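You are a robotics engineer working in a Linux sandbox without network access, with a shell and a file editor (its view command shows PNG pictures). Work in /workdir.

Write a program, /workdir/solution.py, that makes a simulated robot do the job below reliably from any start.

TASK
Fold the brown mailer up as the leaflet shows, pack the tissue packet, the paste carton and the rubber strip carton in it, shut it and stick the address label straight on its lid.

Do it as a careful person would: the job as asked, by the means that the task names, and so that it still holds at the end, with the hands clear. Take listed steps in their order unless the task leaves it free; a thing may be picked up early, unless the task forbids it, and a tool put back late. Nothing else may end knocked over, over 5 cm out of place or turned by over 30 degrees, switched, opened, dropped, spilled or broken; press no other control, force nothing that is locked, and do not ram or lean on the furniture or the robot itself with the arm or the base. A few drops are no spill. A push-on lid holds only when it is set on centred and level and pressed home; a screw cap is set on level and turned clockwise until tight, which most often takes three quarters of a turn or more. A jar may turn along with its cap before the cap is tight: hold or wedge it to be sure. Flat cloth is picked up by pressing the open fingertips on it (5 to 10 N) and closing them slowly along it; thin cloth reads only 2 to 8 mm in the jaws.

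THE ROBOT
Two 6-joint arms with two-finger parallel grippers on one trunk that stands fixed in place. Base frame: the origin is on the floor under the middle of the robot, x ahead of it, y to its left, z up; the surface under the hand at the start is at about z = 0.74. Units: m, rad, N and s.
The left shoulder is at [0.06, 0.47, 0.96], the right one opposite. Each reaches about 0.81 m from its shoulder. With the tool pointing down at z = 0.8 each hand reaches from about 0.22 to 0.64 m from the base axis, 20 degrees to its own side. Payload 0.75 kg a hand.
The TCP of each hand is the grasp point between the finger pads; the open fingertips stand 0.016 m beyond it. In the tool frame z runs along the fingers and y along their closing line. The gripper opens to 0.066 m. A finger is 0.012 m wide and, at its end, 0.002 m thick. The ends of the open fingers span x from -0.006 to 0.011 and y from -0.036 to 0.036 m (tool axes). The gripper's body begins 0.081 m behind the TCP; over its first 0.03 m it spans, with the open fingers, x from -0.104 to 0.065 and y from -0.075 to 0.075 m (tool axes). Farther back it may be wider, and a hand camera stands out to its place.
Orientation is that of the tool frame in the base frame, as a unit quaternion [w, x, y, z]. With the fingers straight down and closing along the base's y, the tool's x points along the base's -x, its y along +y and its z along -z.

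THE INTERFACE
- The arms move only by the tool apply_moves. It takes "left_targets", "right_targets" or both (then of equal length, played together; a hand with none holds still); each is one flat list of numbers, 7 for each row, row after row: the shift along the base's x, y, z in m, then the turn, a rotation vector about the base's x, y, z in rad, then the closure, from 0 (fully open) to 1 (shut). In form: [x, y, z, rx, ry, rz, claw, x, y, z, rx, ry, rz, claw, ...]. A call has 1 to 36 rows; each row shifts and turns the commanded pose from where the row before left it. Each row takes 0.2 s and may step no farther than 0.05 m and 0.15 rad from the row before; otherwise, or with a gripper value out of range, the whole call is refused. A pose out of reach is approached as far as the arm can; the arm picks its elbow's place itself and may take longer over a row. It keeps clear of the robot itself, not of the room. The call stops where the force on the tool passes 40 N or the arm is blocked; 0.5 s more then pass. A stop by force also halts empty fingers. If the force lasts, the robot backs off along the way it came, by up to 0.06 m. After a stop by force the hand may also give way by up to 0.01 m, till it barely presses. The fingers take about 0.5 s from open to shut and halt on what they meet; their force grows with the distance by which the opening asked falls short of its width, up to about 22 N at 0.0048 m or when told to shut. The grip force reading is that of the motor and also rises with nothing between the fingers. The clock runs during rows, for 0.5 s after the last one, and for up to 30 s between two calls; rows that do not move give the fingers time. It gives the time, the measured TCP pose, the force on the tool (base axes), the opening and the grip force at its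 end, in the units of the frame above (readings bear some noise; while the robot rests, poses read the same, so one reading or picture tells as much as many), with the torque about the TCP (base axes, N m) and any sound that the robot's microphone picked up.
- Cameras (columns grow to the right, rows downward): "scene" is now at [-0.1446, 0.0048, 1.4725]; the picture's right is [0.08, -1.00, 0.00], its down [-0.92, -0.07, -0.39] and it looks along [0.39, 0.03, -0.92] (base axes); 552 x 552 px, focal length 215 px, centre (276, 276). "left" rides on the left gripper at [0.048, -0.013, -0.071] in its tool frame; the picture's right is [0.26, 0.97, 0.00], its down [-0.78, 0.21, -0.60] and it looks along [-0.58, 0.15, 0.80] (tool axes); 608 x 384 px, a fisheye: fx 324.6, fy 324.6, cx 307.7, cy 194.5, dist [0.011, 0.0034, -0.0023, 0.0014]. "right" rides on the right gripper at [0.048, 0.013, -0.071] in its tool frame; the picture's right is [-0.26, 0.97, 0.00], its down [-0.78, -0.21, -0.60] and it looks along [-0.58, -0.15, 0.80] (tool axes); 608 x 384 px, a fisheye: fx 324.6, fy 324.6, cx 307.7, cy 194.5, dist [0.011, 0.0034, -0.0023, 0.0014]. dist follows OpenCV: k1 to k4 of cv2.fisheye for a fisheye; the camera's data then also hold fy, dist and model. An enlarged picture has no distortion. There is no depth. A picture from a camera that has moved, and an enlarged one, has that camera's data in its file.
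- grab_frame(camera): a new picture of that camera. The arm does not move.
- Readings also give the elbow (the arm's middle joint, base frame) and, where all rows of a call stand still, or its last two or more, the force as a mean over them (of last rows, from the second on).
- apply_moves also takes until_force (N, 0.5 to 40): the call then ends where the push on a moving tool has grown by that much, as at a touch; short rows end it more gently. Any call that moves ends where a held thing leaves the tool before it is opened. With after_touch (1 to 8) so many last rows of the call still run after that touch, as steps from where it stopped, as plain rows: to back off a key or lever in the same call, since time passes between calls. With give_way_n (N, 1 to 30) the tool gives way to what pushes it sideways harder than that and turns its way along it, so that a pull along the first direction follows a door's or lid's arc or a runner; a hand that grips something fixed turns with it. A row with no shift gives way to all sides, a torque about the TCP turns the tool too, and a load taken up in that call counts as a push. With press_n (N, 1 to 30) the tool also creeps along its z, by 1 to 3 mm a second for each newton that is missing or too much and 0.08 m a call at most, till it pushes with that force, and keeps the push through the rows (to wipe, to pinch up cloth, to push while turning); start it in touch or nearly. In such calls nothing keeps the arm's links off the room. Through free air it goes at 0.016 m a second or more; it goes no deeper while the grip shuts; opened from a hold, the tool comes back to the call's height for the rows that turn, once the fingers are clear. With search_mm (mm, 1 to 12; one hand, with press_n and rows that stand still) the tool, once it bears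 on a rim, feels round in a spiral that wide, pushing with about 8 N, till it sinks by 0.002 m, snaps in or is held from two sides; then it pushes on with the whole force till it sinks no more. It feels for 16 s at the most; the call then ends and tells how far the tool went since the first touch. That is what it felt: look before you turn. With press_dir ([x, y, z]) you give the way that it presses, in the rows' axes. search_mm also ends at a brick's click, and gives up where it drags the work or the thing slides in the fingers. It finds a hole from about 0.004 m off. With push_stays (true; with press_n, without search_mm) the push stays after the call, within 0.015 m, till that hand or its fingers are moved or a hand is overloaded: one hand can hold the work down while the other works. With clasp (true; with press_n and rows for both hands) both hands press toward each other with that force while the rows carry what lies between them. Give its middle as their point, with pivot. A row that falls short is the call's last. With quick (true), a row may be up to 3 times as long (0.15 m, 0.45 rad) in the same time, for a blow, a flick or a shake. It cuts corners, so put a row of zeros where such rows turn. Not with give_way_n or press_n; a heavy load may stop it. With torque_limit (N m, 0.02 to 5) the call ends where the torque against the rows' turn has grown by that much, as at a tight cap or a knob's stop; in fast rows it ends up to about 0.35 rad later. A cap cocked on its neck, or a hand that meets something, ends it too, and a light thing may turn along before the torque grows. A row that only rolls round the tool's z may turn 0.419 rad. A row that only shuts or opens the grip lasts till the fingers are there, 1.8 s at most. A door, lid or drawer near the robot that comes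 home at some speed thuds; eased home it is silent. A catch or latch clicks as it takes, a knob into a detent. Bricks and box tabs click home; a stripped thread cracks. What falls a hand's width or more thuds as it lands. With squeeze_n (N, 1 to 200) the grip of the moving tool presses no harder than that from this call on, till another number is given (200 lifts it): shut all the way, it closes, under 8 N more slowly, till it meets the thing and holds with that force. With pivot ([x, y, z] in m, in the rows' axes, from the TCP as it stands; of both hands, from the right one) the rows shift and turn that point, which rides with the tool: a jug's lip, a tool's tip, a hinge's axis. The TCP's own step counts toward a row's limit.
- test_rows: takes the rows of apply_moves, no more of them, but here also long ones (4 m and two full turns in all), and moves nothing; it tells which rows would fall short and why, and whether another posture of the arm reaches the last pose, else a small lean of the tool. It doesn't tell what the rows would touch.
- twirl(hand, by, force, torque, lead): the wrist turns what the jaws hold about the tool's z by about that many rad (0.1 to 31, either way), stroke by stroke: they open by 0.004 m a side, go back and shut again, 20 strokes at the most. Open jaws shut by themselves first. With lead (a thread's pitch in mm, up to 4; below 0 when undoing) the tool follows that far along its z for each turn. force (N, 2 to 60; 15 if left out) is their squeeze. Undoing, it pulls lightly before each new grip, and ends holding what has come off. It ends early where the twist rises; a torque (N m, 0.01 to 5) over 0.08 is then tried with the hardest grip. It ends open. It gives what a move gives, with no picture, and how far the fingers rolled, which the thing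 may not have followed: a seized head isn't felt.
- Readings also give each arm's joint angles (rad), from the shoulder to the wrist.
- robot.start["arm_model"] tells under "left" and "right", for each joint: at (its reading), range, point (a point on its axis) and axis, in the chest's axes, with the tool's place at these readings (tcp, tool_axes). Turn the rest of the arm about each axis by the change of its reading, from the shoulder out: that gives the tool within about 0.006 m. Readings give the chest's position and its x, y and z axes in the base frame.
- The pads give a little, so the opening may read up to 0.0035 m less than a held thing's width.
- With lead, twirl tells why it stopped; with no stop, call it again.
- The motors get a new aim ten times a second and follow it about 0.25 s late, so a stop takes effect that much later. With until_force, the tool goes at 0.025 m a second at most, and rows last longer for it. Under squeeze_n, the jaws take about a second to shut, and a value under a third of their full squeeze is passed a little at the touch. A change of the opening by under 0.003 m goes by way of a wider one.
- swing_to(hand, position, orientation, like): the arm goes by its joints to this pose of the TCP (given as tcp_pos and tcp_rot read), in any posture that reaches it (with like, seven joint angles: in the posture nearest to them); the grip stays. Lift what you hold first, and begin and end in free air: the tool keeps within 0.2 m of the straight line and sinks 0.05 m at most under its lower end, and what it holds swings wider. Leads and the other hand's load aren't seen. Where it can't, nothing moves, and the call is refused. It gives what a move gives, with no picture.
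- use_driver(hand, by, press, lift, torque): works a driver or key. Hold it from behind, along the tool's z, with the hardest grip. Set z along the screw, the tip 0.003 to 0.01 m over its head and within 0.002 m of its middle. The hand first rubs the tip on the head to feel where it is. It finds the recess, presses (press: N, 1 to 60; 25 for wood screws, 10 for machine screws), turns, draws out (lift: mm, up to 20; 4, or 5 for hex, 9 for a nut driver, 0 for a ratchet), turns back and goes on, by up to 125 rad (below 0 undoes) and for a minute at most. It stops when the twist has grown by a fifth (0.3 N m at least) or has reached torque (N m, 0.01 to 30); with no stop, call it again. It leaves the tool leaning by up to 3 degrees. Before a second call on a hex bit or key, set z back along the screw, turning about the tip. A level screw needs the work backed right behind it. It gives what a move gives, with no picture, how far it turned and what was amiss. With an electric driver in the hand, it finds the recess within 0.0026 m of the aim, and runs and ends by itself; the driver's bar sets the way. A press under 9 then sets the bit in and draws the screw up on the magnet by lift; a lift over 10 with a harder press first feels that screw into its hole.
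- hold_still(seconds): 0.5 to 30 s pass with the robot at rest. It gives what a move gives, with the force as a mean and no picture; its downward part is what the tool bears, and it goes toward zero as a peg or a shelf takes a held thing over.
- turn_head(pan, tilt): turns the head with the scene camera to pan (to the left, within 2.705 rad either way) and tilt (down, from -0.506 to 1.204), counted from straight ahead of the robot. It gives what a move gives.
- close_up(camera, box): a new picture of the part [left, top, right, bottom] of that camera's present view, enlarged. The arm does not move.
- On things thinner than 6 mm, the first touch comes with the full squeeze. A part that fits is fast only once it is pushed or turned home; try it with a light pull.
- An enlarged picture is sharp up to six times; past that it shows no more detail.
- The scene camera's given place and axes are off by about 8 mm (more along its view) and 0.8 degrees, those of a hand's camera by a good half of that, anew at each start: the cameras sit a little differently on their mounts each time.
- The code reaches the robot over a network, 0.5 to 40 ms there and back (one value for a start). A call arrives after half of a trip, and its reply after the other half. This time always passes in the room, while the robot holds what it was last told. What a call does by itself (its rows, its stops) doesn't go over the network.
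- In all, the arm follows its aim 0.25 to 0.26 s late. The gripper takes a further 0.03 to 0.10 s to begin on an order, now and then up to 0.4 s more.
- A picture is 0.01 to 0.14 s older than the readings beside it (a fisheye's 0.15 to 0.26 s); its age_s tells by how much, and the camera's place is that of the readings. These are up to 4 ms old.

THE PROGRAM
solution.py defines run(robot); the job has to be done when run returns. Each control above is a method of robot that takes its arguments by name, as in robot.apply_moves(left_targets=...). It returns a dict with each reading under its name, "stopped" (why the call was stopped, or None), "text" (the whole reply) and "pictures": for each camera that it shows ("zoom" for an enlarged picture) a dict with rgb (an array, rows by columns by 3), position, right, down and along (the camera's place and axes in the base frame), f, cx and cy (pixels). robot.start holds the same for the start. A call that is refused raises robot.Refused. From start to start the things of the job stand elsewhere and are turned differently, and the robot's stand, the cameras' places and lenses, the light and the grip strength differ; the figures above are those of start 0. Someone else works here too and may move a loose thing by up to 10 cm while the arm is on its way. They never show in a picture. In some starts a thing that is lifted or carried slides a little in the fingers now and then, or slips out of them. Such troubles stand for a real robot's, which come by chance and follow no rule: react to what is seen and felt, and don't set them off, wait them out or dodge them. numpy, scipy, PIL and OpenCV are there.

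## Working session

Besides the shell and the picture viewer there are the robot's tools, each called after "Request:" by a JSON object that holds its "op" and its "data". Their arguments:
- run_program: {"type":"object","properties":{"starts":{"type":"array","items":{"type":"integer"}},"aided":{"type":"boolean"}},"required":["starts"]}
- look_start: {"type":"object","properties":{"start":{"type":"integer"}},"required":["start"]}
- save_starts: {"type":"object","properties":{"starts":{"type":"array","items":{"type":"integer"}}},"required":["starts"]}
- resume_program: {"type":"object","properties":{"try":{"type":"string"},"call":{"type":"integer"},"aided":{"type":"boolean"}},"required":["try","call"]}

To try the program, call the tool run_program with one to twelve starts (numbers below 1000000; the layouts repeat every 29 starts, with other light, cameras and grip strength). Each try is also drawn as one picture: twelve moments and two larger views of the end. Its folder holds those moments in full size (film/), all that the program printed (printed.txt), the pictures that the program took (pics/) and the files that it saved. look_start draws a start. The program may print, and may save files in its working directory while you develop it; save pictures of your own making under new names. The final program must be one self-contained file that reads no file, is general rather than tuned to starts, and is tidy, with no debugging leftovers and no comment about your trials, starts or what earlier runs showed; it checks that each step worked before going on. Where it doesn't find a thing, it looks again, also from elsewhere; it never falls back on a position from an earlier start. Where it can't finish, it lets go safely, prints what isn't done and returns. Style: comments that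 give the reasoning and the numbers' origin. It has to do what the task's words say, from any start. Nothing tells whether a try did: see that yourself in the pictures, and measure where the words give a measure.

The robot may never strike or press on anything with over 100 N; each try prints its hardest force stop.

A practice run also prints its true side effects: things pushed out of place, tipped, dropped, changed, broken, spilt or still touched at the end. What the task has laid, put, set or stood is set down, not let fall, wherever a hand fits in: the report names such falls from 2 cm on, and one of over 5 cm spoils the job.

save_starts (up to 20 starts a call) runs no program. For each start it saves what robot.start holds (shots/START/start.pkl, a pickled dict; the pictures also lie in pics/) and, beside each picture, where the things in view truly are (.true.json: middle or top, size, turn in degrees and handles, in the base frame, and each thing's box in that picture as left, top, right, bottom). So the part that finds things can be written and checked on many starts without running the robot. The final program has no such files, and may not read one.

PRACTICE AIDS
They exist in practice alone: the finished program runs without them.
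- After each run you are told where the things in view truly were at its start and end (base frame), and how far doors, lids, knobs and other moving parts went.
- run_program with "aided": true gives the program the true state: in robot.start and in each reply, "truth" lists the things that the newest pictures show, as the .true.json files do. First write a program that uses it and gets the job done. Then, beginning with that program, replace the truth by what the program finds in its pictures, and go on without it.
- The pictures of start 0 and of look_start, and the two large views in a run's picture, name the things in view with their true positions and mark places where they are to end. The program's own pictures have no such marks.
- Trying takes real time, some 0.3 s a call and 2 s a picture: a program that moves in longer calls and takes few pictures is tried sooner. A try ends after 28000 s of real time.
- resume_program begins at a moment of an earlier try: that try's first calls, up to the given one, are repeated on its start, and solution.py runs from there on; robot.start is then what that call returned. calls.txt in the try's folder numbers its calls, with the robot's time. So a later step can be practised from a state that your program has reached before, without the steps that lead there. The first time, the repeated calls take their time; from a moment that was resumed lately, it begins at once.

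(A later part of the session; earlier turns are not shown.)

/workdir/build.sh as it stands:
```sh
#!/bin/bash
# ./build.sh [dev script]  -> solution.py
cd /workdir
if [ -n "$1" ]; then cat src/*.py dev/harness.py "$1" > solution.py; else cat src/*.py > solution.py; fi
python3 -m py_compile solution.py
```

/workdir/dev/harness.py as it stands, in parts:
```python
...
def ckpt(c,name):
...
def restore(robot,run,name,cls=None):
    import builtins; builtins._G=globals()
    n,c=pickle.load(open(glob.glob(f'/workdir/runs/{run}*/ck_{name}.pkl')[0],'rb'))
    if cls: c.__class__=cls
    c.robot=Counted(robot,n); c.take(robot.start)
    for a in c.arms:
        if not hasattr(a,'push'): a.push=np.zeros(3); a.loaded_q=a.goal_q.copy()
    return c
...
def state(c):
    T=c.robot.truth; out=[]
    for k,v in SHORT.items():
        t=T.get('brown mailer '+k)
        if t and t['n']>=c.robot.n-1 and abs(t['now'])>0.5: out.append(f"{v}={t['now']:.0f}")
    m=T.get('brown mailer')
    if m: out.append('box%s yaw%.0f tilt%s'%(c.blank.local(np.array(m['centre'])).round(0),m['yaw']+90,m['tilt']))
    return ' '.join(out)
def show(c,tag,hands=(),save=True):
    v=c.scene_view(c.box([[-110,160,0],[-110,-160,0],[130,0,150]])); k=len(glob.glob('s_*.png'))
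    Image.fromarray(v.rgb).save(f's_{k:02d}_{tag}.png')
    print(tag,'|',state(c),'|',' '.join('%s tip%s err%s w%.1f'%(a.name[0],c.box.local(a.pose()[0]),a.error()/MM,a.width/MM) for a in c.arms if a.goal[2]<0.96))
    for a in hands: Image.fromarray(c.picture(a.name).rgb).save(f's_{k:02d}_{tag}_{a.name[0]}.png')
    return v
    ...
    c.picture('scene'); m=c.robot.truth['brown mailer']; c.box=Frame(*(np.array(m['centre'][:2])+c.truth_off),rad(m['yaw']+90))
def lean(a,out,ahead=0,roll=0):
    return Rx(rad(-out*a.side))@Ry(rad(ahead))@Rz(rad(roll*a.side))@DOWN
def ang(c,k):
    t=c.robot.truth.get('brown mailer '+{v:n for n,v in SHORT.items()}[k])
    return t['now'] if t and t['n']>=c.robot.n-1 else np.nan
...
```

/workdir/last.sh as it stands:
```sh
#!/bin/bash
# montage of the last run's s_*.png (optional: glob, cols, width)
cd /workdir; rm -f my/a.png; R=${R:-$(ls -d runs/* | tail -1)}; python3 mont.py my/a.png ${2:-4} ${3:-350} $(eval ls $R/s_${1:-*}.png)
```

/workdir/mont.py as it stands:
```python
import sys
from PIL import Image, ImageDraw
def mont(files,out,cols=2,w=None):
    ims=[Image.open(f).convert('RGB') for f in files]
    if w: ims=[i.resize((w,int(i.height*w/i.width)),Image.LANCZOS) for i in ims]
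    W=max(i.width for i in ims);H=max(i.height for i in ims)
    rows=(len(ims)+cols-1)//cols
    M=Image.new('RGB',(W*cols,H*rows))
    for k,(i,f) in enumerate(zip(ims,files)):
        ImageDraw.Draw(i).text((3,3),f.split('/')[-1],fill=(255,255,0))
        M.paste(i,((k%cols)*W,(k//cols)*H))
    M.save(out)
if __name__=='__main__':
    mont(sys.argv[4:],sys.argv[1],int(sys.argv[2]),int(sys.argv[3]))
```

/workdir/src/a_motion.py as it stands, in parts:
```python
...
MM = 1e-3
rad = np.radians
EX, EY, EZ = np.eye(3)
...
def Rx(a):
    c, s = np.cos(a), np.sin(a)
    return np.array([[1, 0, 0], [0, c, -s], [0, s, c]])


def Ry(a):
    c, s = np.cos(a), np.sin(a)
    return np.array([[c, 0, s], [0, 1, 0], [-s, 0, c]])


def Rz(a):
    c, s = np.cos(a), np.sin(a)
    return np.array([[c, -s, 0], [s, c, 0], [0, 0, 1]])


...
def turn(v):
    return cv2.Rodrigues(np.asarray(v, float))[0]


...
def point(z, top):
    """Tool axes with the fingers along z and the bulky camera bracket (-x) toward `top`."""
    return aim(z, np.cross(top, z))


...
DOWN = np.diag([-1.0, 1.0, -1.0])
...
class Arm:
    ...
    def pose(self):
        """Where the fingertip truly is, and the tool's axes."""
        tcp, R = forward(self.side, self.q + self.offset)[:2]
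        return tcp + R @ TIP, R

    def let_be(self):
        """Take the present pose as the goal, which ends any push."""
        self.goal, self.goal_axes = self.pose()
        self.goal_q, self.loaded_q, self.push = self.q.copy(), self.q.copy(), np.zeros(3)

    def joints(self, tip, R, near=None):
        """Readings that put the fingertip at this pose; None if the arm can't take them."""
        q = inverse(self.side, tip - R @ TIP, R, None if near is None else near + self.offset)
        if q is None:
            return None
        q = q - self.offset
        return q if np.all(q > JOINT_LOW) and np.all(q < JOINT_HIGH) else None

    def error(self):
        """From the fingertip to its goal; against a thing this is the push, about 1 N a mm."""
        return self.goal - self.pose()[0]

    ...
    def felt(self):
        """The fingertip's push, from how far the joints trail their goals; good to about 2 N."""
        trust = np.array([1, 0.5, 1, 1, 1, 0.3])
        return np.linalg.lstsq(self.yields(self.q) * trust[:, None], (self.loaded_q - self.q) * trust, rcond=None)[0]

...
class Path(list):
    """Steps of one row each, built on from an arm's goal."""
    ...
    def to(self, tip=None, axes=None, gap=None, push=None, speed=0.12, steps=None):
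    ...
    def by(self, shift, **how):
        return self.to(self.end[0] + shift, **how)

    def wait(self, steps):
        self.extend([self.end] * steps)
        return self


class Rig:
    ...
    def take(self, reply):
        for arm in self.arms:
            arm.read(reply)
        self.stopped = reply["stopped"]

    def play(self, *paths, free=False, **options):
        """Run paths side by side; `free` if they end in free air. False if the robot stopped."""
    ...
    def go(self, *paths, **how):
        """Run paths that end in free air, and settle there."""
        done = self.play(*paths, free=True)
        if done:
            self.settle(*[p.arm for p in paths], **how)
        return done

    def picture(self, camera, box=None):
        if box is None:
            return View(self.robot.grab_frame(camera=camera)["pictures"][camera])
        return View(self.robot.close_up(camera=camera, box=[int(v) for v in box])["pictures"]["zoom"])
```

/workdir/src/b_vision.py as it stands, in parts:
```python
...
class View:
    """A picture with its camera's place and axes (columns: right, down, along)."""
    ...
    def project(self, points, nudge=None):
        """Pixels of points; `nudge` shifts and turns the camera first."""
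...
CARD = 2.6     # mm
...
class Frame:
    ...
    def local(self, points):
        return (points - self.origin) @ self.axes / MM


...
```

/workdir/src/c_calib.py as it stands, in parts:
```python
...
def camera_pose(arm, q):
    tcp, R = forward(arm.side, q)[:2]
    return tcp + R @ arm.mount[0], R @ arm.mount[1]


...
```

```bash
cd /workdir && cat > src/d_mailer.py <<'EOF'


# ---------------------------------------------------------------- the mailer's panels

def mailer_panels():
    """name: (parent, a point on its crease, the crease's axis, outline), all on the flat blank in mm."""
    across = lambda x0, x1, y: [(x0, -y), (x1, -y), (x1, y), (x0, y)]
    panels = {
        "floor": (None, None, None, across(-47.5, 47.5, 93)),
        "front": ("floor", (-47.5, 0), (0, 1), across(-104.6, -47.5, 90)),
        "back": ("floor", (47.5, 0), (0, -1), across(47.5, 105.6, 90)),
        "lid": ("back", (105.6, 0), (0, -1), across(105.6, 197, 82)),
        "tuck": ("lid", (197, 0), (0, -1), [(197, -77.4), (228, -77.4), (243, -70), (250, -55), (250, 55), (243, 70),
                                            (228, 77.4), (197, 77.4)])}
    ear = [(50.5, 90), (102.9, 90), (102, 108), (87.3, 133.1), (54.2, 133.1)]
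    wing = [(108, 82), (190.3, 82), (173.2, 130.7), (147.2, 130.7), (131, 119.3), (122, 110.9), (115.5, 103), (110, 92)]
    for name, s in (("left", 1), ("right", -1)):
        for part, parent, y, outline in (
                ("front ear", "front", 90, [(-x, y) for x, y in ear]), ("back ear", "back", 90, ear), ("wing", "lid", 82, wing),
                ("outer", "floor", 93, [(-48.8, 93), (48.8, 93), (48.8, 151), (-48.8, 151)]),
                ("top", name + " outer", 151, [(-47, 151), (47, 151), (47, 158), (-47, 158)]),
                ("inner", name + " top", 158, [(-44.8, 158), (44.8, 158), (41.8, 213.7), (-41.8, 213.7)])):
            panels[f"{name} {part}"] = parent, (0, y * s), (s, 0), [(x, y * s) for x, y in outline]
    return panels


PANELS = mailer_panels()


def folded(panel, angles):
    """Rotation and shift (mm) that carry a panel from the flat blank to where these angles (degrees) put it."""
    parent, on_crease, axis, _ = PANELS[panel]
    if parent is None:
        return np.eye(3), np.zeros(3)
    R, t = folded(parent, angles)
    p, bend = np.r_[on_crease, CARD / 2], turn(np.r_[axis, 0] * rad(angles.get(panel, 0)))
    return R @ bend, t + R @ (p - bend @ p)


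def on_panel(panel, angles, points):
    R, t = folded(panel, angles)
    return np.asarray(points, float) @ R.T + t
EOF
cat > src/f_fold.py <<'EOF'


# ---------------------------------------------------------------- folding

def leaning(side, out, toward=0, roll=0):
    """Tool axes with the hand leaning `out` to that side and `toward` the robot, rolled first (degrees)."""
    return Rx(rad(-out * side)) @ Ry(rad(-toward)) @ Rz(rad(roll * side)) @ DOWN


class Folder(Cell):

    def hold(self, arm, x, y, axes, force=12):
        """Press shut fingertips on the card. At 18 N the robot's own 40 N stop would trip."""
        B, axes = self.box, self.box.axes @ axes
        low = CARD + abs(axes[2, 0]) * 5 + abs(axes[2, 1]) * 2
        self.go(Path(arm).to(B(x, y, low + 40), axes, 0).to(B(x, y, low + 5)))
        self.play(Path(arm).to(B(x, y, low - 0.5), speed=0.02).to(push=-EZ * force))

    def let_go(self, arm, back=0.05):
        self.play(Path(arm).to(push=0).by(-arm.goal_axes[:, 2] * back, speed=0.06), free=True)

    def catch_edge(self, arm, edge, out, axes, gap, force):
        """Set one fingertip on the mat beyond a flat panel's edge and press its pad against that edge.

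        It must meet the edge while it still bears on the mat, or it rides over the thin card.
        Gives the place where it met the edge.
        """
        B, out = self.box, np.asarray(out, float)
        axes, inward = B.axes @ axes, -B.axes @ out
        finger = axes[:, 1] * gap / 2 * np.sign(axes[:, 1] @ -inward)
        start = B(np.asarray(edge) + out * 7) - finger
        self.go(Path(arm).to(start + EZ * 0.03, axes, gap).to(start + EZ * 0.006))
        self.play(Path(arm).to(start - EZ * MM, speed=0.015).to(push=-EZ * 4))
        start[2] = arm.pose()[0][2]
        self.play(Path(arm).to(start + inward * 0.011, push=inward * 2 - EZ * 5, speed=0.012))
        self.play(Path(arm).to([*(arm.pose()[0] + inward * 0.5 * MM)[:2], start[2]], push=inward * force - EZ * 5, steps=4))
        return arm.pose()[0] + finger, finger
EOF
cat > dev/e4.py <<'EOF'
def run(robot):
    c=restore(robot,'008','cal',Folder); L,R=c.left,c.right; B=c.box
    c.hold(R,10,-45,point([0,1,-1],EZ))
    ax=point([np.sin(rad(5)),-0.1,-1],[0,-1,0]); g=0.066; F=7
    try: p0,f=c.catch_edge(L,(-104.6,35,0),-EX,ax,g,F)
    except Failed as e:
        print(e); ax=point([np.sin(rad(5)),-0.1,-1],[0,1,0]); L.let_be(); p0,f=c.catch_edge(L,(-104.6,35,0),-EX,ax,g,F)
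    print(B.local(p0),L.felt()); show(c,'push')
    def pr(t):
        p=B.local(L.pose()[0]+f); a=rad(ang(c,'F')); h=B.local(np.array(c.robot.truth['brown mailer front wall']['pivot'])+[*c.truth_off,0])
        d=p-[h[0],0,1.3]; F=L.felt(); print(t,'F %.1f along %.1f across %.1f'%(np.degrees(a),-d[0]*np.cos(a)+d[2]*np.sin(a),d[2]*np.cos(a)+d[0]*np.sin(a)),'h',h,'err',L.error()/MM,'F',F,'perp %.1f'%(F[0]*np.sin(a)+F[2]*np.cos(a)),'w%.1f'%(L.width/MM))
        return np.degrees(a)
    c.play(Path(L).to(p0-f,push=EX*F,steps=3)); pr('p'); best=0
    for b in range(6,100,6):
        u=np.array([-np.cos(rad(b)),0,np.sin(rad(b))]); n=np.array([u[2],0,-u[0]])
        c.play(Path(L).to(p0-f+0.057*(u+EX),push=-F*u+min(b/10,3)*n,speed=0.01)); a=pr(b); best=max(a,best)
        if a<best-5: break
    show(c,'top')
    c.robot.hold_still(seconds=4); pr('held')
    ckpt(c,'front')
EOF
sed -i 's/^def lean(a,out/def lean(a,out/' dev/harness.py; ./build.sh dev/e4.py
```

```text
(no output)
```

Request:
{"op": "resume_program", "data": {"try": "008_start13", "call": 34, "aided": true}}

```text
start 13: the program ran to its end; ended at 74 s after 17 calls; force stops 1, the hardest at 40 N; side effects: none; picture: runs/026_start13/film.png
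truly, at the start (base frame, m): brown mailer middle [0.341, -0.026, 0.75], turned -90.0 degrees; tissue packet middle [0.413, 0.273, 0.757], turned 120.0 degrees; brown mailer inside top [0.345, -0.026, 0.752], turned -90.0 degrees; paste carton middle [0.302, 0.379, 0.758], turned -155.0 degrees; rubber strip carton middle [0.531, 0.151, 0.757], turned -98.0 degrees; address label middle [0.411, -0.346, 0.824], turned -90.0 degrees; brown mailer right outer wall middle [0.34, -0.148, 0.75], turned to 0.0 degrees (shut 90.0, open 0.0); brown mailer right back ear middle [0.415, -0.137, 0.75], turned to 0.0 degrees (shut 90.0, open 0.0); brown mailer right wall top middle [0.339, -0.181, 0.75], turned to -0.0 degrees (shut 90.0, open 0.0); brown mailer right front ear middle [0.265, -0.136, 0.75], turned to -0.0 degrees (shut 90.0, open 0.0); brown mailer back wall middle [0.417, -0.026, 0.75], turned to -0.0 degrees (shut 90.0, open 0.0); brown mailer front wall middle [0.264, -0.025, 0.75], turned to 0.0 degrees (shut 90.0, open 0.0); packing board middle [0.413, -0.026, 0.744], turned -90.0 degrees; brown mailer right inner wall middle [0.339, -0.212, 0.75], turned to -0.0 degrees (shut 90.0, open 0.0); brown mailer left inner wall middle [0.342, 0.16, 0.75], turned to -0.0 degrees (shut 90.0, open 0.0); brown mailer left wall top middle [0.342, 0.129, 0.75], turned to -0.0 degrees (shut 90.0, open 0.0)
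truly, at the end (base frame, m): brown mailer middle [0.342, -0.026, 0.75], turned -91.0 degrees; tissue packet middle [0.413, 0.273, 0.757], turned 120.0 degrees; brown mailer inside top [0.346, -0.026, 0.752], turned -91.0 degrees; paste carton middle [0.302, 0.379, 0.758], turned -155.0 degrees; rubber strip carton middle [0.531, 0.151, 0.757], turned -98.0 degrees; address label middle [0.411, -0.346, 0.824], turned -90.0 degrees; brown mailer front wall middle [0.266, -0.025, 0.751], turned to 0.5 degrees (shut 90.0, open 0.0); brown mailer right outer wall middle [0.341, -0.148, 0.751], turned to 0.2 degrees (shut 90.0, open 0.0); brown mailer left front ear middle [0.268, 0.086, 0.751], turned to 0.1 degrees (shut 90.0, open 0.0); packing board middle [0.413, -0.026, 0.744], turned -90.0 degrees; brown mailer right back ear middle [0.416, -0.137, 0.751], turned to 0.1 degrees (shut 90.0, open 0.0); brown mailer back wall middle [0.419, -0.027, 0.75], turned to 0.0 degrees (shut 90.0, open 0.0); brown mailer right wall top middle [0.34, -0.181, 0.751], turned to 0.0 degrees (shut 90.0, open 0.0); brown mailer right front ear middle [0.266, -0.135, 0.751], turned to 0.1 degrees (shut 90.0, open 0.0); brown mailer left outer wall middle [0.344, 0.097, 0.751], turned to 0.1 degrees (shut 90.0, open 0.0); brown mailer right inner wall middle [0.34, -0.212, 0.751], turned to 0.0 degrees (shut 90.0, open 0.0)
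truly, parts that move: brown mailer right outer wall turns from 90 (shut) to 0 (open) degrees: 0 at the start, 0 to 0.2 on the way, 0.2 at the end; brown mailer right back ear turns from 90 (shut) to 0 (open) degrees: 0 at the start, 0 to 0.1 on the way, 0.1 at the end; brown mailer right wall top turns from 90 (shut) to 0 (open) degrees: -0 at the start, -0 to -0 on the way, 0 at the end; brown mailer right front ear turns from 90 (shut) to 0 (open) degrees: -0 at the start, -0 to 0.1 on the way, 0.1 at the end; brown mailer back wall turns from 90 (shut) to 0 (open) degrees: -0 at the start, -0 to -0 on the way, 0 at the end; brown mailer front wall turns from 90 (shut) to 0 (open) degrees: 0 at the start, 0 to 0.5 on the way, 0.5 at the end; brown mailer right inner wall turns from 90 (shut) to 0 (open) degrees: -0 at the start, -0 to -0 on the way, 0 at the end; brown mailer left inner wall turns from 90 (shut) to 0 (open) degrees: -0 at the start, -0 to -0 on the way, -0 at the end
[-108.5   33.4   -5.5] [ 8.  -0.7 -6.2]
push | box[-3.  5.  1.] yaw0 tilt0 | l tip[-75.6  33.4  -2.6] err[ 0.3  1.3 -0.3] w66.0 r tip[ 12.4 -45.5   5.7] err[-2.4  0.5 -0. ] w0.2
p F 0.0 along 60.9 across -5.2 h [-48.   -0.8   1. ] err [ 0.4  1.1 -1.6] F [ 7.8 -0.5 -1.3] perp -1.3 w66.0
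   STOP call 51 stopped in row 5 (right hand): the force on the tool passed its limit at 40 N (the readings are from after the
```

```bash
cd /workdir && cat > dev/e4.py <<'EOF'
def run(robot):
    c=restore(robot,'008','cal',Folder); L,R=c.left,c.right; B=c.box
    c.hold(R,22,-5,point([.5,.5,-.707],EZ),11); print(R.force,R.felt())
    g=0.03; F=5; a=L; s=1; X=82
    p0,f=c.catch_edge(L,(X-4,133.1,0),EY,leaning(1,11),g,F)
    p0=B.local(p0); print(p0,L.felt())
    fing=lambda ax,g: ax[:,1]*g/2
    def pr(t):
        p=B.local(L.pose()[0]+fing(L.pose()[1],L.width)); e=rad(ang(c,'lbe'))
        d=p-[0,p0[1]-43,1.3+p0[2]]; print(t,'ear %.1f B %.1f along %.1f across %.1f'%(np.degrees(e),ang(c,'B'),d[1]*np.cos(e)+d[2]*np.sin(e),d[2]*np.cos(e)-d[1]*np.sin(e)),'err',L.error()/MM,'F',L.felt(),'w%.1f'%(L.width/MM),R.force)
    c.play(Path(L).to(B(p0)-f,push=-EY*F,steps=3))
    for b,ln in((10,11),(20,14),(30,22),(40,32),(50,42),(55,45)):
        u=np.array([0,np.cos(rad(b)),np.sin(rad(b))]); n=np.array([0,-u[2],u[1]]); ax=B.axes@leaning(1,ln)
        c.play(Path(L).to(B(p0+43*(u-EY))-fing(ax,g),ax,push=-F*u+b/50*n,speed=0.012,steps=5)); pr(b)
    show(c,'up',[L])
    for r,b in((35,50),(25,48),(15,48),(7,48)):
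        u=np.array([0,np.cos(rad(b)),np.sin(rad(b))]); n=np.array([0,-u[2],u[1]])
        c.play(Path(L).to(B(p0-43*EY+r*u+[0,0,1.5])-fing(ax,g),push=-2*u+n,speed=0.02)); pr(r)
    show(c,'in',[L])
    ckpt(c,'fork')
EOF
./build.sh dev/e4.py
```

```text
(no output)
```

Request:
{"op": "resume_program", "data": {"try": "008_start13", "call": 34, "aided": true}}

```text
start 13: the program ran to its end; ended at 91 s after 28 calls; force stops 0; side effects: parcel is still touched; picture: runs/027_start13/film.png
truly, at the start (base frame, m): brown mailer middle [0.341, -0.026, 0.75], turned -90.0 degrees; tissue packet middle [0.413, 0.273, 0.757], turned 120.0 degrees; brown mailer inside top [0.345, -0.026, 0.752], turned -90.0 degrees; paste carton middle [0.302, 0.379, 0.758], turned -155.0 degrees; rubber strip carton middle [0.531, 0.151, 0.757], turned -98.0 degrees; address label middle [0.411, -0.346, 0.824], turned -90.0 degrees; brown mailer right outer wall middle [0.34, -0.148, 0.75], turned to 0.0 degrees (shut 90.0, open 0.0); brown mailer right back ear middle [0.415, -0.137, 0.75], turned to 0.0 degrees (shut 90.0, open 0.0); brown mailer right wall top middle [0.339, -0.181, 0.75], turned to -0.0 degrees (shut 90.0, open 0.0); brown mailer right front ear middle [0.265, -0.136, 0.75], turned to -0.0 degrees (shut 90.0, open 0.0); brown mailer back wall middle [0.417, -0.026, 0.75], turned to -0.0 degrees (shut 90.0, open 0.0); brown mailer front wall middle [0.264, -0.025, 0.75], turned to 0.0 degrees (shut 90.0, open 0.0); packing board middle [0.413, -0.026, 0.744], turned -90.0 degrees; brown mailer right inner wall middle [0.339, -0.212, 0.75], turned to -0.0 degrees (shut 90.0, open 0.0); brown mailer left inner wall middle [0.342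, 0.16, 0.75], turned to -0.0 degrees (shut 90.0, open 0.0); brown mailer left wall top middle [0.342, 0.129, 0.75], turned to -0.0 degrees (shut 90.0, open 0.0)
truly, at the end (base frame, m): brown mailer middle [0.341, -0.026, 0.75], turned -91.0 degrees; tissue packet middle [0.413, 0.273, 0.757], turned 120.0 degrees; brown mailer inside top [0.345, -0.026, 0.752], turned -91.0 degrees; paste carton middle [0.302, 0.379, 0.758], turned -155.0 degrees; rubber strip carton middle [0.531, 0.151, 0.757], turned -98.0 degrees; address label middle [0.411, -0.346, 0.824], turned -90.0 degrees; brown mailer left back ear middle [0.418, 0.084, 0.752], turned to 4.3 degrees (shut 90.0, open 0.0); packing board middle [0.413, -0.026, 0.744], turned -90.0 degrees; brown mailer back wall middle [0.418, -0.026, 0.75], turned to 0.0 degrees (shut 90.0, open 0.0); brown mailer left lid wing middle [0.494, 0.076, 0.75], turned to -0.0 degrees (shut 90.0, open 0.0); brown mailer left outer wall middle [0.343, 0.097, 0.75], turned to 0.0 degrees (shut 90.0, open 0.0); brown mailer front wall middle [0.265, -0.025, 0.75], turned to 0.0 degrees (shut 90.0, open 0.0); brown mailer left wall top middle [0.343, 0.129, 0.751], turned to -0.0 degrees (shut 90.0, open 0.0); brown mailer right outer wall middle [0.34, -0.148, 0.75], turned to 0.0 degrees (shut 90.0, open 0.0); brown mailer right back ear middle [0.415, -0.137, 0.75], turned to 0.0 degrees (shut 90.0, open 0.0); brown mailer lid middle [0.493, -0.027, 0.75], turned to -0.0 degrees (shut 90.0, open 0.0)
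truly, parts that move: brown mailer right outer wall turns from 90 (shut) to 0 (open) degrees: 0 at the start, 0 to 0 on the way, 0 at the end; brown mailer right back ear turns from 90 (shut) to 0 (open) degrees: 0 at the start, 0 to 0 on the way, 0 at the end; brown mailer right wall top turns from 90 (shut) to 0 (open) degrees: -0 at the start, -0 to -0 on the way, -0 at the end; brown mailer right front ear turns from 90 (shut) to 0 (open) degrees: -0 at the start, -0 to -0 on the way, 0 at the end; brown mailer back wall turns from 90 (shut) to 0 (open) degrees: -0 at the start, -0 to -0 on the way, 0 at the end; brown mailer front wall turns from 90 (shut) to 0 (open) degrees: 0 at the start, 0 to 0 on the way, 0 at the end; brown mailer right inner wall turns from 90 (shut) to 0 (open) degrees: -0 at the start, -0 to -0 on the way, -0 at the end; brown mailer left inner wall turns from 90 (shut) to 0 (open) degrees: -0 at the start, -0 to -0 on the way, -0 at the end
[-0.3 -3.9 24.6] [-0.7 -2.6 -9.6]
[ 78.8 132.1  -1.3] [ 1.3 -6.8 -6.7]
10 ear 4.8 B 0.0 along 43.2 across -1.3 err [-0.4 -0.1  3.7] F [-1.2 -3.4  1.4] w31.4 [-2.3 -5.7 27.1]
20 ear 13.7 B 0.0 along 43.2 across -1.4 err [-0.9 -1.1  4.4] F [-1.2 -4.2  0.6] w31.7 [-2.2 -5.8 26.8]
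30 ear 4.3 B 0.0 along 34.3 across 14.9 err [2.1 4.2 2.7] F [-0.7 -1.1  0.2] w30.2 [-1.8 -5.4 26.3]
40 ear 4.3 B 0.0 along 29.7 across 21.3 err [3.  4.9 2.8] F [-1.5  1.1  1. ] w30.2 [-2. -5. 26.]
50 ear 4.3 B 0.0 along 26.2 across 25.3 err [4.5 3.5 4.4] F [-1.4  1.3  2. ] w30.2 [-1.7 -4.8 25.9]
55 ear 4.3 B 0.0 along 24.7 across 27.8 err [3.2 2.2 4.3] F [-1.  -0.1  0.7] w30.2 [-1.3 -4.7 25.8]
up | lbe=4 box[-3.  5.  1.] yaw-1 tilt0 | l tip[ 75.6 100.8  40.1] err[3.2 2.2 4.3] w30.2 r tip[21.7 -3.6  6.1] err[ 0.2 -1.4 -0.4] w0.2
35 ear 4.3 B 0.0 along 23.1 across 26.9 err [ 0.1  1.5 -1.6] F [ 0.2 -1.7 -0.6] w30.2 [-1.5 -4.3 25.7]
25 ear 4.3 B 0.0 along 15.7 across 18.8 err [ 0.   2.5 -1.2] F [-1.7  1.3  1.8] w30.2 [-1.8 -4.2 25.5]
15 ear 4.3 B 0.0 along 8.3 across 11.7 err [-0.   2.7 -1. ] F [-2.2  2.   2.3] w30.2 [-1.5 -4.2 25.7]
7 ear 4.3 B 0.0 along 2.8 across 6.2 err [-1.7  2.4 -1.1] F [-1.8  0.8  1.1] w30.2 [-1.5 -3.9 25.6]
in | lbe=4 box[-3.  5.  1.] yaw-1 tilt0 | l tip[80.5 80.8 17.1] err[-1.7  2.4 -1.1] w30.2 r tip[21.8 -3.5  6.2] err[ 0.1 -1.5 -0.5] w0.2
CKPT fork call 62 t=91.4
```

```bash
cd /workdir && cat >> dev/harness.py <<'EOF'
def zoom(c,a,p,tag,half=32):
    v=View(c.robot.grab_frame(camera=a.name)['pictures'][a.name]) if not hasattr(c,'_hv') else c._hv
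    c._hv=v; v.place,v.axes=camera_pose(a,a.q+a.offset); at=np.clip(v.project(np.asarray(p)),half,v.size-half)
    z=c.picture(a.name,[*(at-half),*(at+half)]); Image.fromarray(z.rgb).save(f"s_{len(glob.glob('s_*.png')):02d}_{tag}.png")
EOF
cat > dev/e4.py <<'EOF'
def run(robot):
    c=restore(robot,'008','cal',Folder); L,R=c.left,c.right; B=c.box
    c.hold(R,22,-5,point([.5,.5,-.707],EZ),11); print(R.force,R.felt())
    g=0.03; F=5; a=L; s=1; X=82
    p0,f=c.catch_edge(L,(60,133.1,0),EY,leaning(1,11),g,F)
    p0=B.local(p0); print(p0,L.felt())
    fing=lambda ax,g: ax[:,1]*g/2
    def pr(t):
        w=L.pose()[0]+fing(L.pose()[1],L.width); p=B.local(w); e=rad(ang(c,'lbe'))
        d=p-[0,p0[1]-43,1.3+p0[2]]; print(t,'ear %.1f along %.1f across %.1f'%(np.degrees(e),d[1]*np.cos(e)+d[2]*np.sin(e),d[2]*np.cos(e)-d[1]*np.sin(e)),'err',L.error()/MM,'F',L.felt(),'w%.1f'%(L.width/MM),L.torque*10)
        return w
    zoom(c,L,pr('c'),'c')
    c.play(Path(L).to(B(p0)-f,push=-EY*F,steps=3))
    for b in range(6,61,3):
        ln=11
        u=np.array([0,np.cos(rad(b)),np.sin(rad(b))]); n=np.array([0,-u[2],u[1]]); ax=B.axes@leaning(1,ln)
        c.play(Path(L).to(B(p0+43*(u-EY))-fing(ax,g),ax,push=-F*u+b/50*n,speed=0.012,steps=2)); w=pr(b)
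        if b%9==0 or b==6: zoom(c,L,w,str(b))
EOF
./build.sh dev/e4.py
```

```text
(no output)
```

Request:
{"op": "resume_program", "data": {"try": "008_start13", "call": 34, "aided": true}}

```text
start 13: the program ran to its end; ended at 100 s after 40 calls; force stops 0; side effects: parcel is still touched; picture: runs/028_start13/film.png
truly, at the start (base frame, m): brown mailer middle [0.341, -0.026, 0.75], turned -90.0 degrees; tissue packet middle [0.413, 0.273, 0.757], turned 120.0 degrees; brown mailer inside top [0.345, -0.026, 0.752], turned -90.0 degrees; paste carton middle [0.302, 0.379, 0.758], turned -155.0 degrees; rubber strip carton middle [0.531, 0.151, 0.757], turned -98.0 degrees; address label middle [0.411, -0.346, 0.824], turned -90.0 degrees; brown mailer right outer wall middle [0.34, -0.148, 0.75], turned to 0.0 degrees (shut 90.0, open 0.0); brown mailer right back ear middle [0.415, -0.137, 0.75], turned to 0.0 degrees (shut 90.0, open 0.0); brown mailer right wall top middle [0.339, -0.181, 0.75], turned to -0.0 degrees (shut 90.0, open 0.0); brown mailer right front ear middle [0.265, -0.136, 0.75], turned to -0.0 degrees (shut 90.0, open 0.0); brown mailer back wall middle [0.417, -0.026, 0.75], turned to -0.0 degrees (shut 90.0, open 0.0); brown mailer front wall middle [0.264, -0.025, 0.75], turned to 0.0 degrees (shut 90.0, open 0.0); packing board middle [0.413, -0.026, 0.744], turned -90.0 degrees; brown mailer right inner wall middle [0.339, -0.212, 0.75], turned to -0.0 degrees (shut 90.0, open 0.0); brown mailer left inner wall middle [0.342, 0.16, 0.75], turned to -0.0 degrees (shut 90.0, open 0.0); brown mailer left wall top middle [0.342, 0.129, 0.75], turned to -0.0 degrees (shut 90.0, open 0.0)
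truly, at the end (base frame, m): brown mailer middle [0.341, -0.025, 0.75], turned -90.0 degrees; tissue packet middle [0.413, 0.273, 0.757], turned 120.0 degrees; brown mailer inside top [0.345, -0.025, 0.752], turned -90.0 degrees; paste carton middle [0.302, 0.38, 0.758], turned -155.0 degrees; rubber strip carton middle [0.531, 0.151, 0.757], turned -98.0 degrees; brown mailer left back ear middle [0.417, 0.085, 0.75], turned to 0.0 degrees (shut 90.0, open 0.0); packing board middle [0.413, -0.026, 0.744], turned -90.0 degrees; brown mailer back wall middle [0.418, -0.026, 0.75], turned to 0.0 degrees (shut 90.0, open 0.0); brown mailer left outer wall middle [0.342, 0.097, 0.75], turned to 0.0 degrees (shut 90.0, open 0.0); brown mailer front wall middle [0.265, -0.025, 0.75], turned to 0.0 degrees (shut 90.0, open 0.0); brown mailer left wall top middle [0.342, 0.13, 0.751], turned to -0.0 degrees (shut 90.0, open 0.0); brown mailer left lid wing middle [0.493, 0.076, 0.75], turned to -0.0 degrees (shut 90.0, open 0.0); brown mailer right outer wall middle [0.34, -0.148, 0.75], turned to 0.0 degrees (shut 90.0, open 0.0); brown mailer right back ear middle [0.415, -0.136, 0.75], turned to 0.0 degrees (shut 90.0, open 0.0); brown mailer left inner wall middle [0.343, 0.161, 0.751], turned to -0.0 degrees (shut 90.0, open 0.0); brown mailer right front ear middle [0.265, -0.135, 0.75], turned to 0.0 degrees (shut 90.0, open 0.0)
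truly, parts that move: brown mailer right outer wall turns from 90 (shut) to 0 (open) degrees: 0 at the start, 0 to 0 on the way, 0 at the end; brown mailer right back ear turns from 90 (shut) to 0 (open) degrees: 0 at the start, 0 to 0 on the way, 0 at the end; brown mailer right wall top turns from 90 (shut) to 0 (open) degrees: -0 at the start, -0 to -0 on the way, -0 at the end; brown mailer right front ear turns from 90 (shut) to 0 (open) degrees: -0 at the start, -0 to -0 on the way, 0 at the end; brown mailer back wall turns from 90 (shut) to 0 (open) degrees: -0 at the start, -0 to -0 on the way, 0 at the end; brown mailer front wall turns from 90 (shut) to 0 (open) degrees: 0 at the start, 0 to 0 on the way, 0 at the end; brown mailer right inner wall turns from 90 (shut) to 0 (open) degrees: -0 at the start, -0 to -0 on the way, -0 at the end; brown mailer left inner wall turns from 90 (shut) to 0 (open) degrees: -0 at the start, -0 to -0 on the way, -0 at the end
[-0.1 -5.9 24. ] [  0.8   1.8 -12.2]
[ 60.8 132.7  -1.3] [ 0.9 -6.2 -6.2]
c ear 0.0 along 43.5 across -1.4 err [ 0.1 -0.3  0.2] F [ 0.9 -6.2 -6.2] w31.0 [ 26.3  -2.2 -21.3  -0.2   5.1  -0.6]
6 ear 4.1 along 43.1 across -1.5 err [0.  0.6 1.5] F [-0.  -4.5 -0.1] w31.9 [21.  44.9 13.9 -0.3 -2.7 -0.3]
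9 ear 7.6 along 43.0 across -1.8 err [-0.2  0.4  1.4] F [-0.4 -4.3  0.1] w31.5 [24.4 42.4 15.8 -0.1 -3.8 -0.4]
12 ear 10.1 along 43.1 across -1.5 err [ 0.2 -0.1  1.5] F [ 0.5 -5.  -0.9] w31.2 [21.4 41.8 30.3  2.  -4.   0.9]
15 ear 11.8 along 42.8 across -1.5 err [-0.1 -0.1  2.5] F [-0.  -4.4 -0.5] w31.3 [20.6 40.6 27.5  2.2 -3.5  1.5]
18 ear 13.8 along 43.0 across -1.3 err [ 0.2 -0.6  2.9] F [-0.3 -4.   0. ] w31.2 [21.6 40.8 27.9  1.5 -4.   0.8]
21 ear 0.0 along 34.8 across 14.1 err [ 3.7  5.2 -0.1] F [ 1.2 -1.6 -1.1] w30.0 [ 4.6 36.6 23.   1.2 -2.2  1.1]
24 ear 0.0 along 32.6 across 17.1 err [ 4.1  6.6 -1.1] F [ 2.1 -2.3 -2.7] w30.0 [ 0.8 33.9 24.8 -0.4 -4.1 -0.4]
27 ear 0.0 along 32.8 across 17.7 err [4.4 5.4 0.4] F [ 1.7 -1.8 -1.8] w30.0 [ 2.9 37.8 23.6 -0.3 -4.2 -0.1]
30 ear 0.0 along 31.1 across 18.8 err [5.1 6.  1.2] F [ 1.1 -0.6 -0.7] w30.0 [ 2.9 38.  19.6 -0.5 -3.8 -0.2]
33 ear 0.0 along 31.0 across 19.5 err [5.4 4.9 2.5] F [ 0.4 -0.   0.5] w30.0 [ 3.3 37.6 20.4 -0.7 -4.3 -0.3]
36 ear 0.0 along 29.2 across 22.8 err [4.3 5.5 1. ] F [ 1.1 -1.1 -1.6] w30.0 [ 2.2 31.4 24.9 -0.7 -4.3 -0.4]
39 ear 0.0 along 28.2 across 24.9 err [4.6 5.1 0.8] F [ 1.9 -2.  -2.7] w30.0 [ 2.2 18.8 19.4 -0.4 -1.8 -0.2]
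42 ear 0.0 along 27.9 across 25.8 err [5.  4.  1.6] F [ 2.1 -2.2 -2.5] w30.0 [ 1.7  2.2 22.9 -0.6 -4.   0.3]
45 ear 0.0 along 26.5 across 26.7 err [4.8 3.8 2.4] F [ 0.8 -1.4 -1.1] w30.0 [  3.1 -14.5  22.7  -0.6  -3.7  -0.2]
48 ear 0.0 along 24.6 across 27.7 err [4.6 4.1 2.9] F [ 0.2 -0.7 -0.6] w30.0 [  2.4 -15.4  19.3  -0.9  -3.   -0.2]
51 ear 0.0 along 24.0 across 28.7 err [4.2 3.  3.4] F [-0.1 -0.6 -0.4] w30.0 [  1.9 -12.5  23.1  -0.7  -4.   -0.1]
54 ear 0.0 along 22.1 across 30.0 err [4.8 3.  3.5] F [ 0.9 -1.5 -1.5] w30.0 [  2.  -16.2  22.6  -0.5  -4.3  -0.2]
57 ear 0.0 along 20.2 across 31.1 err [5.  3.1 3.6] F [ 0.8 -1.  -1.5] w30.0 [  3.3 -14.9  23.2  -0.7  -4.1   0.1]
60 ear 0.0 along 18.5 across 31.5 err [4.5 2.9 4.4] F [ 1.  -1.4 -2. ] w30.0 [  3.9 -14.8  21.3  -0.5  -4.2   0.1]
```

```bash
cd /workdir && ./last.sh '*' 4 330
```

```text
(no output)
```

View /workdir/my/a.png

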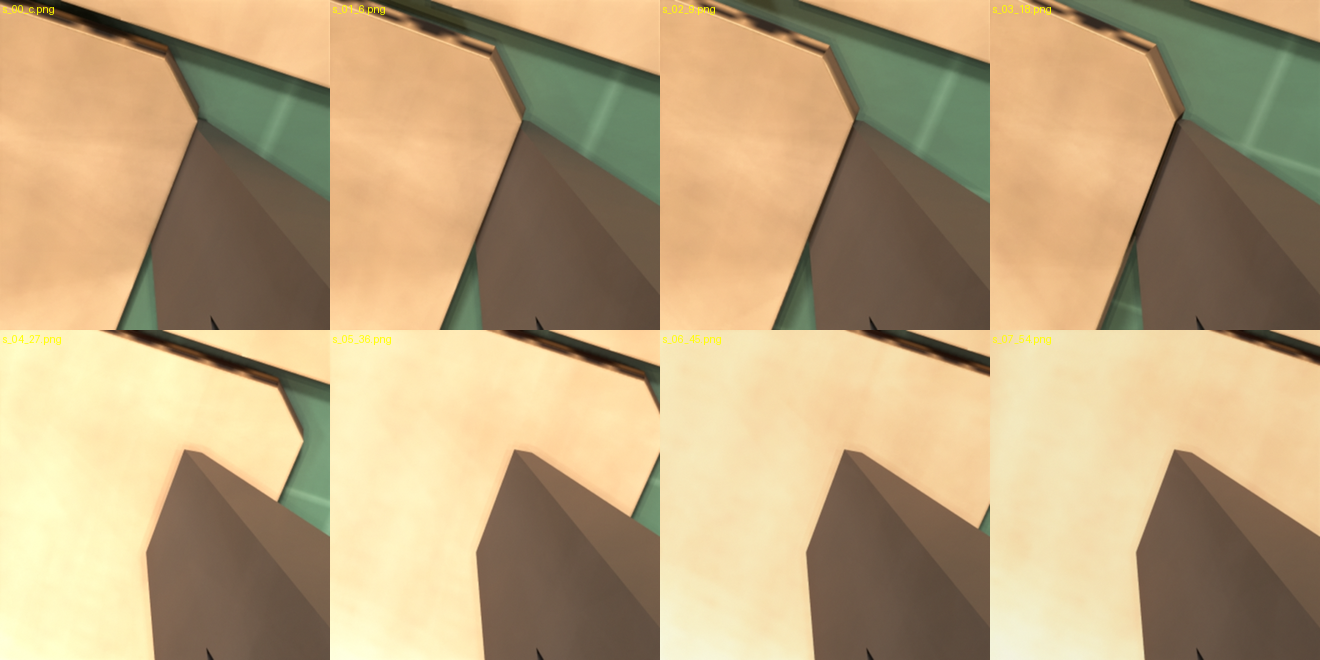

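```bash
cd /workdir && cat > dev/e4.py <<'EOF'
def run(robot):
    c=restore(robot,'008','cal',Folder); L,R=c.left,c.right; B=c.box
    c.hold(R,22,-5,point([.5,.5,-.707],EZ),11)
    g=0.036; F=5
    for x in(-25,0):
        p0,f=c.catch_edge(L,(x,215,0),EY,leaning(1,9),g,F); print('edge',B.local(p0))
        if x==0: zoom(c,L,p0,'tab',50)
        c.play(Path(L).to(push=0).by([0,0.006,0]).by([0,0,0.02]),free=True)
    p0,f=c.catch_edge(L,(75,133.1,0),EY,leaning(1,9),g,F)
    p0=B.local(p0); print(p0,L.felt())
    fing=lambda ax,g: ax[:,1]*g/2
    def pr(t):
        w=L.pose()[0]+fing(L.pose()[1],L.width); p=B.local(w); e=rad(ang(c,'lbe'))
        d=p-[0,p0[1]-43,1.3+p0[2]]; print(t,'ear %.1f along %.1f across %.1f'%(np.degrees(e),d[1]*np.cos(e)+d[2]*np.sin(e),d[2]*np.cos(e)-d[1]*np.sin(e)),'err',L.error()/MM,'F',L.felt(),'w%.1f'%(L.width/MM))
        return w
    c.play(Path(L).to(B(p0)-f,push=-EY*F,steps=3))
    for b in range(8,41,8):
        ln=9-0.75*b
        u=np.array([0,np.cos(rad(b)),np.sin(rad(b))]); n=np.array([0,-u[2],u[1]]); ax=B.axes@leaning(1,ln)
        c.play(Path(L).to(B(p0+43*(u-EY))-fing(ax,g),ax,push=-F*u+b/50*n,speed=0.012,steps=4)); w=pr(b)
    c.take(c.robot.hold_still(seconds=3))
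    c.play(Path(L).by(u*0.012,push=0).by([0,0,0.02]),free=True); pr('rel')
    # tab pinch
    ax=B.axes@point([0,-0.03,-1],[0,1,0])
    if L.joints(B(0,225,20),ax,L.goal_q) is None: ax=B.axes@point([0,-0.03,-1],[0,-1,0]); print('other')
    c.go(Path(L).to(B(0,225,50)).to(B(0,225,40),ax,0.036).to(B(0,225,6)))
    c.play(Path(L).to(B(0,225,-1),speed=0.015).to(push=-EZ*3)); z0=B.local(L.pose()[0])[2]
    c.play(Path(L).to(B(0,216,z0),push=-EZ*3-EY*1,speed=0.012)); p=B.local(L.pose()[0]); print('tab',p,L.felt())
    c.play(Path(L).to(B(p),gap=0.012,steps=6).wait(3)); print('w',L.width,B.local(L.pose()[0])); zoom(c,L,L.pose()[0],'pinch',80)
    for k in(1,2,3,4):
        c.play(Path(L).to(B(p+[0,-1.5*k*k,15*k]),push=0,speed=0.02)); print(k,L.width,state(c),L.felt())
    zoom(c,L,L.pose()[0],'up',80); show(c,'end')
EOF
./build.sh dev/e4.py
```

```text
(no output)
```

Request:
{"op": "resume_program", "data": {"try": "008_start13", "call": 34, "aided": true}}

```text
start 13: the program crashed; ended at 108 s after 36 calls; force stops 0; side effects: parcel is still touched; parcel left back ear is still touched; picture: runs/029_start13/film.png
truly, at the start (base frame, m): brown mailer middle [0.341, -0.026, 0.75], turned -90.0 degrees; tissue packet middle [0.413, 0.273, 0.757], turned 120.0 degrees; brown mailer inside top [0.345, -0.026, 0.752], turned -90.0 degrees; paste carton middle [0.302, 0.379, 0.758], turned -155.0 degrees; rubber strip carton middle [0.531, 0.151, 0.757], turned -98.0 degrees; address label middle [0.411, -0.346, 0.824], turned -90.0 degrees; brown mailer right outer wall middle [0.34, -0.148, 0.75], turned to 0.0 degrees (shut 90.0, open 0.0); brown mailer right back ear middle [0.415, -0.137, 0.75], turned to 0.0 degrees (shut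 90.0, open 0.0); brown mailer right wall top middle [0.339, -0.181, 0.75], turned to -0.0 degrees (shut 90.0, open 0.0); brown mailer right front ear middle [0.265, -0.136, 0.75], turned to -0.0 degrees (shut 90.0, open 0.0); brown mailer back wall middle [0.417, -0.026, 0.75], turned to -0.0 degrees (shut 90.0, open 0.0); brown mailer front wall middle [0.264, -0.025, 0.75], turned to 0.0 degrees (shut 90.0, open 0.0); packing board middle [0.413, -0.026, 0.744], turned -90.0 degrees; brown mailer right inner wall middle [0.339, -0.212, 0.75], turned to -0.0 degrees (shut 90.0, open 0.0); brown mailer left inner wall middle [0.342, 0.16, 0.75], turned to -0.0 degrees (shut 90.0, open 0.0); brown mailer left wall top middle [0.342, 0.129, 0.75], turned to -0.0 degrees (shut 90.0, open 0.0)
truly, at the end (base frame, m): brown mailer middle [0.341, -0.026, 0.75], turned -91.0 degrees; tissue packet middle [0.413, 0.272, 0.757], turned 120.0 degrees; brown mailer inside top [0.345, -0.026, 0.752], turned -91.0 degrees; paste carton middle [0.302, 0.379, 0.758], turned -155.0 degrees; rubber strip carton middle [0.531, 0.151, 0.757], turned -98.0 degrees; brown mailer left back ear middle [0.417, 0.08, 0.762], turned to 34.9 degrees (shut 90.0, open 0.0); packing board middle [0.413, -0.027, 0.744], turned -90.0 degrees; brown mailer back wall middle [0.418, -0.027, 0.75], turned to 0.0 degrees (shut 90.0, open 0.0); brown mailer left lid wing middle [0.494, 0.075, 0.75], turned to 0.0 degrees (shut 90.0, open 0.0); brown mailer left outer wall middle [0.343, 0.097, 0.751], turned to 0.5 degrees (shut 90.0, open 0.0); brown mailer front wall middle [0.265, -0.025, 0.75], turned to 0.0 degrees (shut 90.0, open 0.0); brown mailer left wall top middle [0.343, 0.129, 0.751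], turned to -0.0 degrees (shut 90.0, open 0.0); brown mailer right outer wall middle [0.34, -0.148, 0.75], turned to 0.0 degrees (shut 90.0, open 0.0); brown mailer right back ear middle [0.415, -0.137, 0.75], turned to 0.0 degrees (shut 90.0, open 0.0); brown mailer left inner wall middle [0.343, 0.16, 0.751], turned to -0.0 degrees (shut 90.0, open 0.0); brown mailer lid middle [0.493, -0.028, 0.75], turned to -0.0 degrees (shut 90.0, open 0.0)
truly, parts that move: brown mailer right outer wall turns from 90 (shut) to 0 (open) degrees: 0 at the start, 0 to 0 on the way, 0 at the end; brown mailer right back ear turns from 90 (shut) to 0 (open) degrees: 0 at the start, 0 to 0 on the way, 0 at the end; brown mailer right wall top turns from 90 (shut) to 0 (open) degrees: -0 at the start, -0 to -0 on the way, -0 at the end; brown mailer right front ear turns from 90 (shut) to 0 (open) degrees: -0 at the start, -0 to -0 on the way, 0 at the end; brown mailer back wall turns from 90 (shut) to 0 (open) degrees: -0 at the start, -0 to -0 on the way, 0 at the end; brown mailer front wall turns from 90 (shut) to 0 (open) degrees: 0 at the start, 0 to 0 on the way, 0 at the end; brown mailer right inner wall turns from 90 (shut) to 0 (open) degrees: -0 at the start, -0 to -0 on the way, -0 at the end; brown mailer left inner wall turns from 90 (shut) to 0 (open) degrees: -0 at the start, -0 to -0 on the way, -0 at the end
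edge [-24.8 213.   -0.8]
edge [  1.3 215.6  -0.8]
[ 78.2 131.7  -0.6] [-0.6 -4.7 -4.6]
8 ear 6.9 along 43.8 across -2.2 err [-0.4 -0.   1.5] F [-1.5 -3.6  1.4] w38.2
16 ear 16.6 along 43.3 across -2.5 err [-0.2  0.2  0.5] F [-1.1 -3.5  0.6] w38.1
24 ear 25.4 along 42.8 across -2.7 err [-0.4  0.5  0.4] F [-0.1 -4.  -1.1] w38.1
32 ear 34.9 along 42.8 across -2.9 err [-0.4  0.8 -0.5] F [-0.3 -3.4 -1.1] w38.2
Traceback (most recent call last):
  File "solution.py", line 829, in run
    c.play(Path(L).to(B(p0+43*(u-EY))-fing(ax,g),ax,push=-F*u+b/50*n,speed=0.012,steps=4)); w=pr(b)
    ~~~~~~^^^^^^^^^^^^^^^^^^^^^^^^^^^^^^^^^^^^^^^^^^^^^^^^^^^^^^^^^^^^^^^^^^^^^^^^^^^^^^^^
  File "solution.py", line 283, in play
    rows = path.arm.rows(path[k:k + 33])
  File "solution.py", line 215, in rows
    raise Failed(f"the {self.name} hand can't reach {np.round(tip, 3)}")
<run_path>.Failed: the left hand can't reach [0.4 0.1 0.8]
```

```bash
cd /workdir && ./last.sh '*' 4 330
```

```text
(no output)
```

View /workdir/my/a.png

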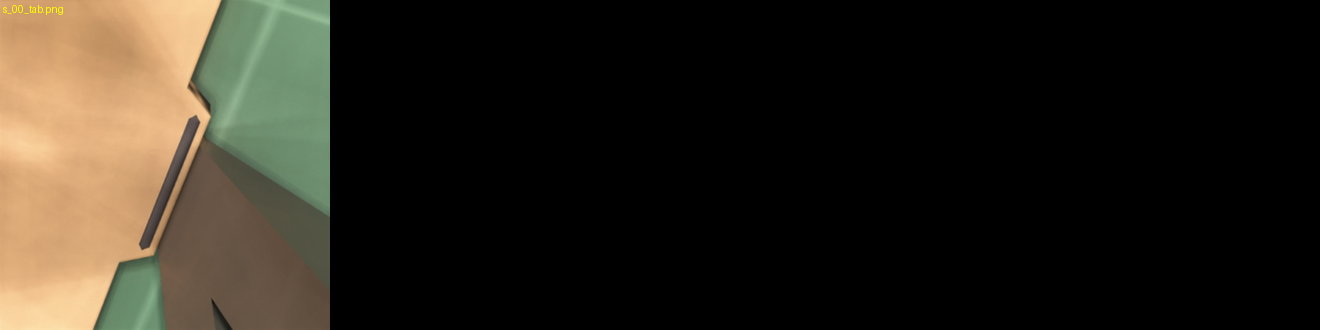

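```bash
cd /workdir && cat >> src/f_fold.py <<'EOF'

    def raise_ear(self, arm, x):
        """Crease a flat ear a little, so that a finger fits under it.

        Only the pad grips the card's edge, and only while it is within 30 degrees of square to it,
        so the hand turns with the ear.
        """
        B, s, gap, force = self.box, arm.side, 0.036, 5
        met, finger = self.catch_edge(arm, (x, 133.1 * s, 0), EY * s, leaning(s, 9), gap, force)
        path = Path(arm).to(met - finger, push=B.axes @ EY * -s * force, steps=3)
        for angle in range(2, 35, 2):
            bend = B.axes @ Rx(rad(angle) * s)
            axes = B.axes @ leaning(s, 9 - 0.65 * angle, 0.25 * angle)
            path.to(met + (bend - B.axes) @ EY * s * 0.043 - axes[:, 1] * s * gap / 2, axes,
                    push=bend @ [0, -s * force, angle / 50], steps=1)
        self.play(path.wait(15))
        self.play(Path(arm).by(bend @ EY * s * 0.012, push=0, speed=0.04), free=True)
EOF
cat > dev/e4.py <<'EOF'
def run(robot):
    c=restore(robot,'008','cal',Folder); L,R=c.left,c.right; B=c.box
    c.hold(R,22,-5,point([.5,.5,-.707],EZ),11)
    c.raise_ear(L,76); print(state(c))
    s=1; g=0.06; X=82
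    ax=B.axes@leaning(1,57); fing=lambda ax,g: ax[:,1]*g/2
    c.go(Path(L).to(B(X,145,40)-fing(ax,g),ax,g).to(B(X,142,8)-fing(ax,g)))
    c.play(Path(L).to(B(X,142,0.5)-fing(ax,g),speed=0.015).to(push=-EZ*3))
    P=lambda: B.local(L.pose()[0]+fing(L.pose()[1],L.width))
    z0=P()[2]; print('mat',P(),L.felt())
    for y in(125,110,97):
        c.play(Path(L).to(B(X,y,z0)-fing(ax,g),push=-EZ*2-EY*1.5,speed=0.02)); print(y,P(),L.felt(),state(c))
    zoom(c,L,B(P()),'in',120)
    ckpt(c,'fork')
    for a in range(5,96,5):
        Rw,t=folded('back',{'back':a}); k=min(1,a/90)
        y=np.interp(a,[0,15,30],[97,92,82])
        ax=B.axes@Rw@Rz(rad(-25*k))@leaning(1,np.interp(a,[0,20,90],[57,62,75]))
        c.play(Path(L).to(B(Rw@[X+5*k,y,0]+t)-fing(ax,g),ax,push=B.axes@Rw@EZ*min(3,a/8),steps=2))
        if a%10==5: print(a,P(),'F',(B.axes@Rw).T@L.felt(),state(c))
        if a in(35,95): show(c,str(a))
    ckpt(c,'up')
EOF
./build.sh dev/e4.py
```

```text
(no output)
```

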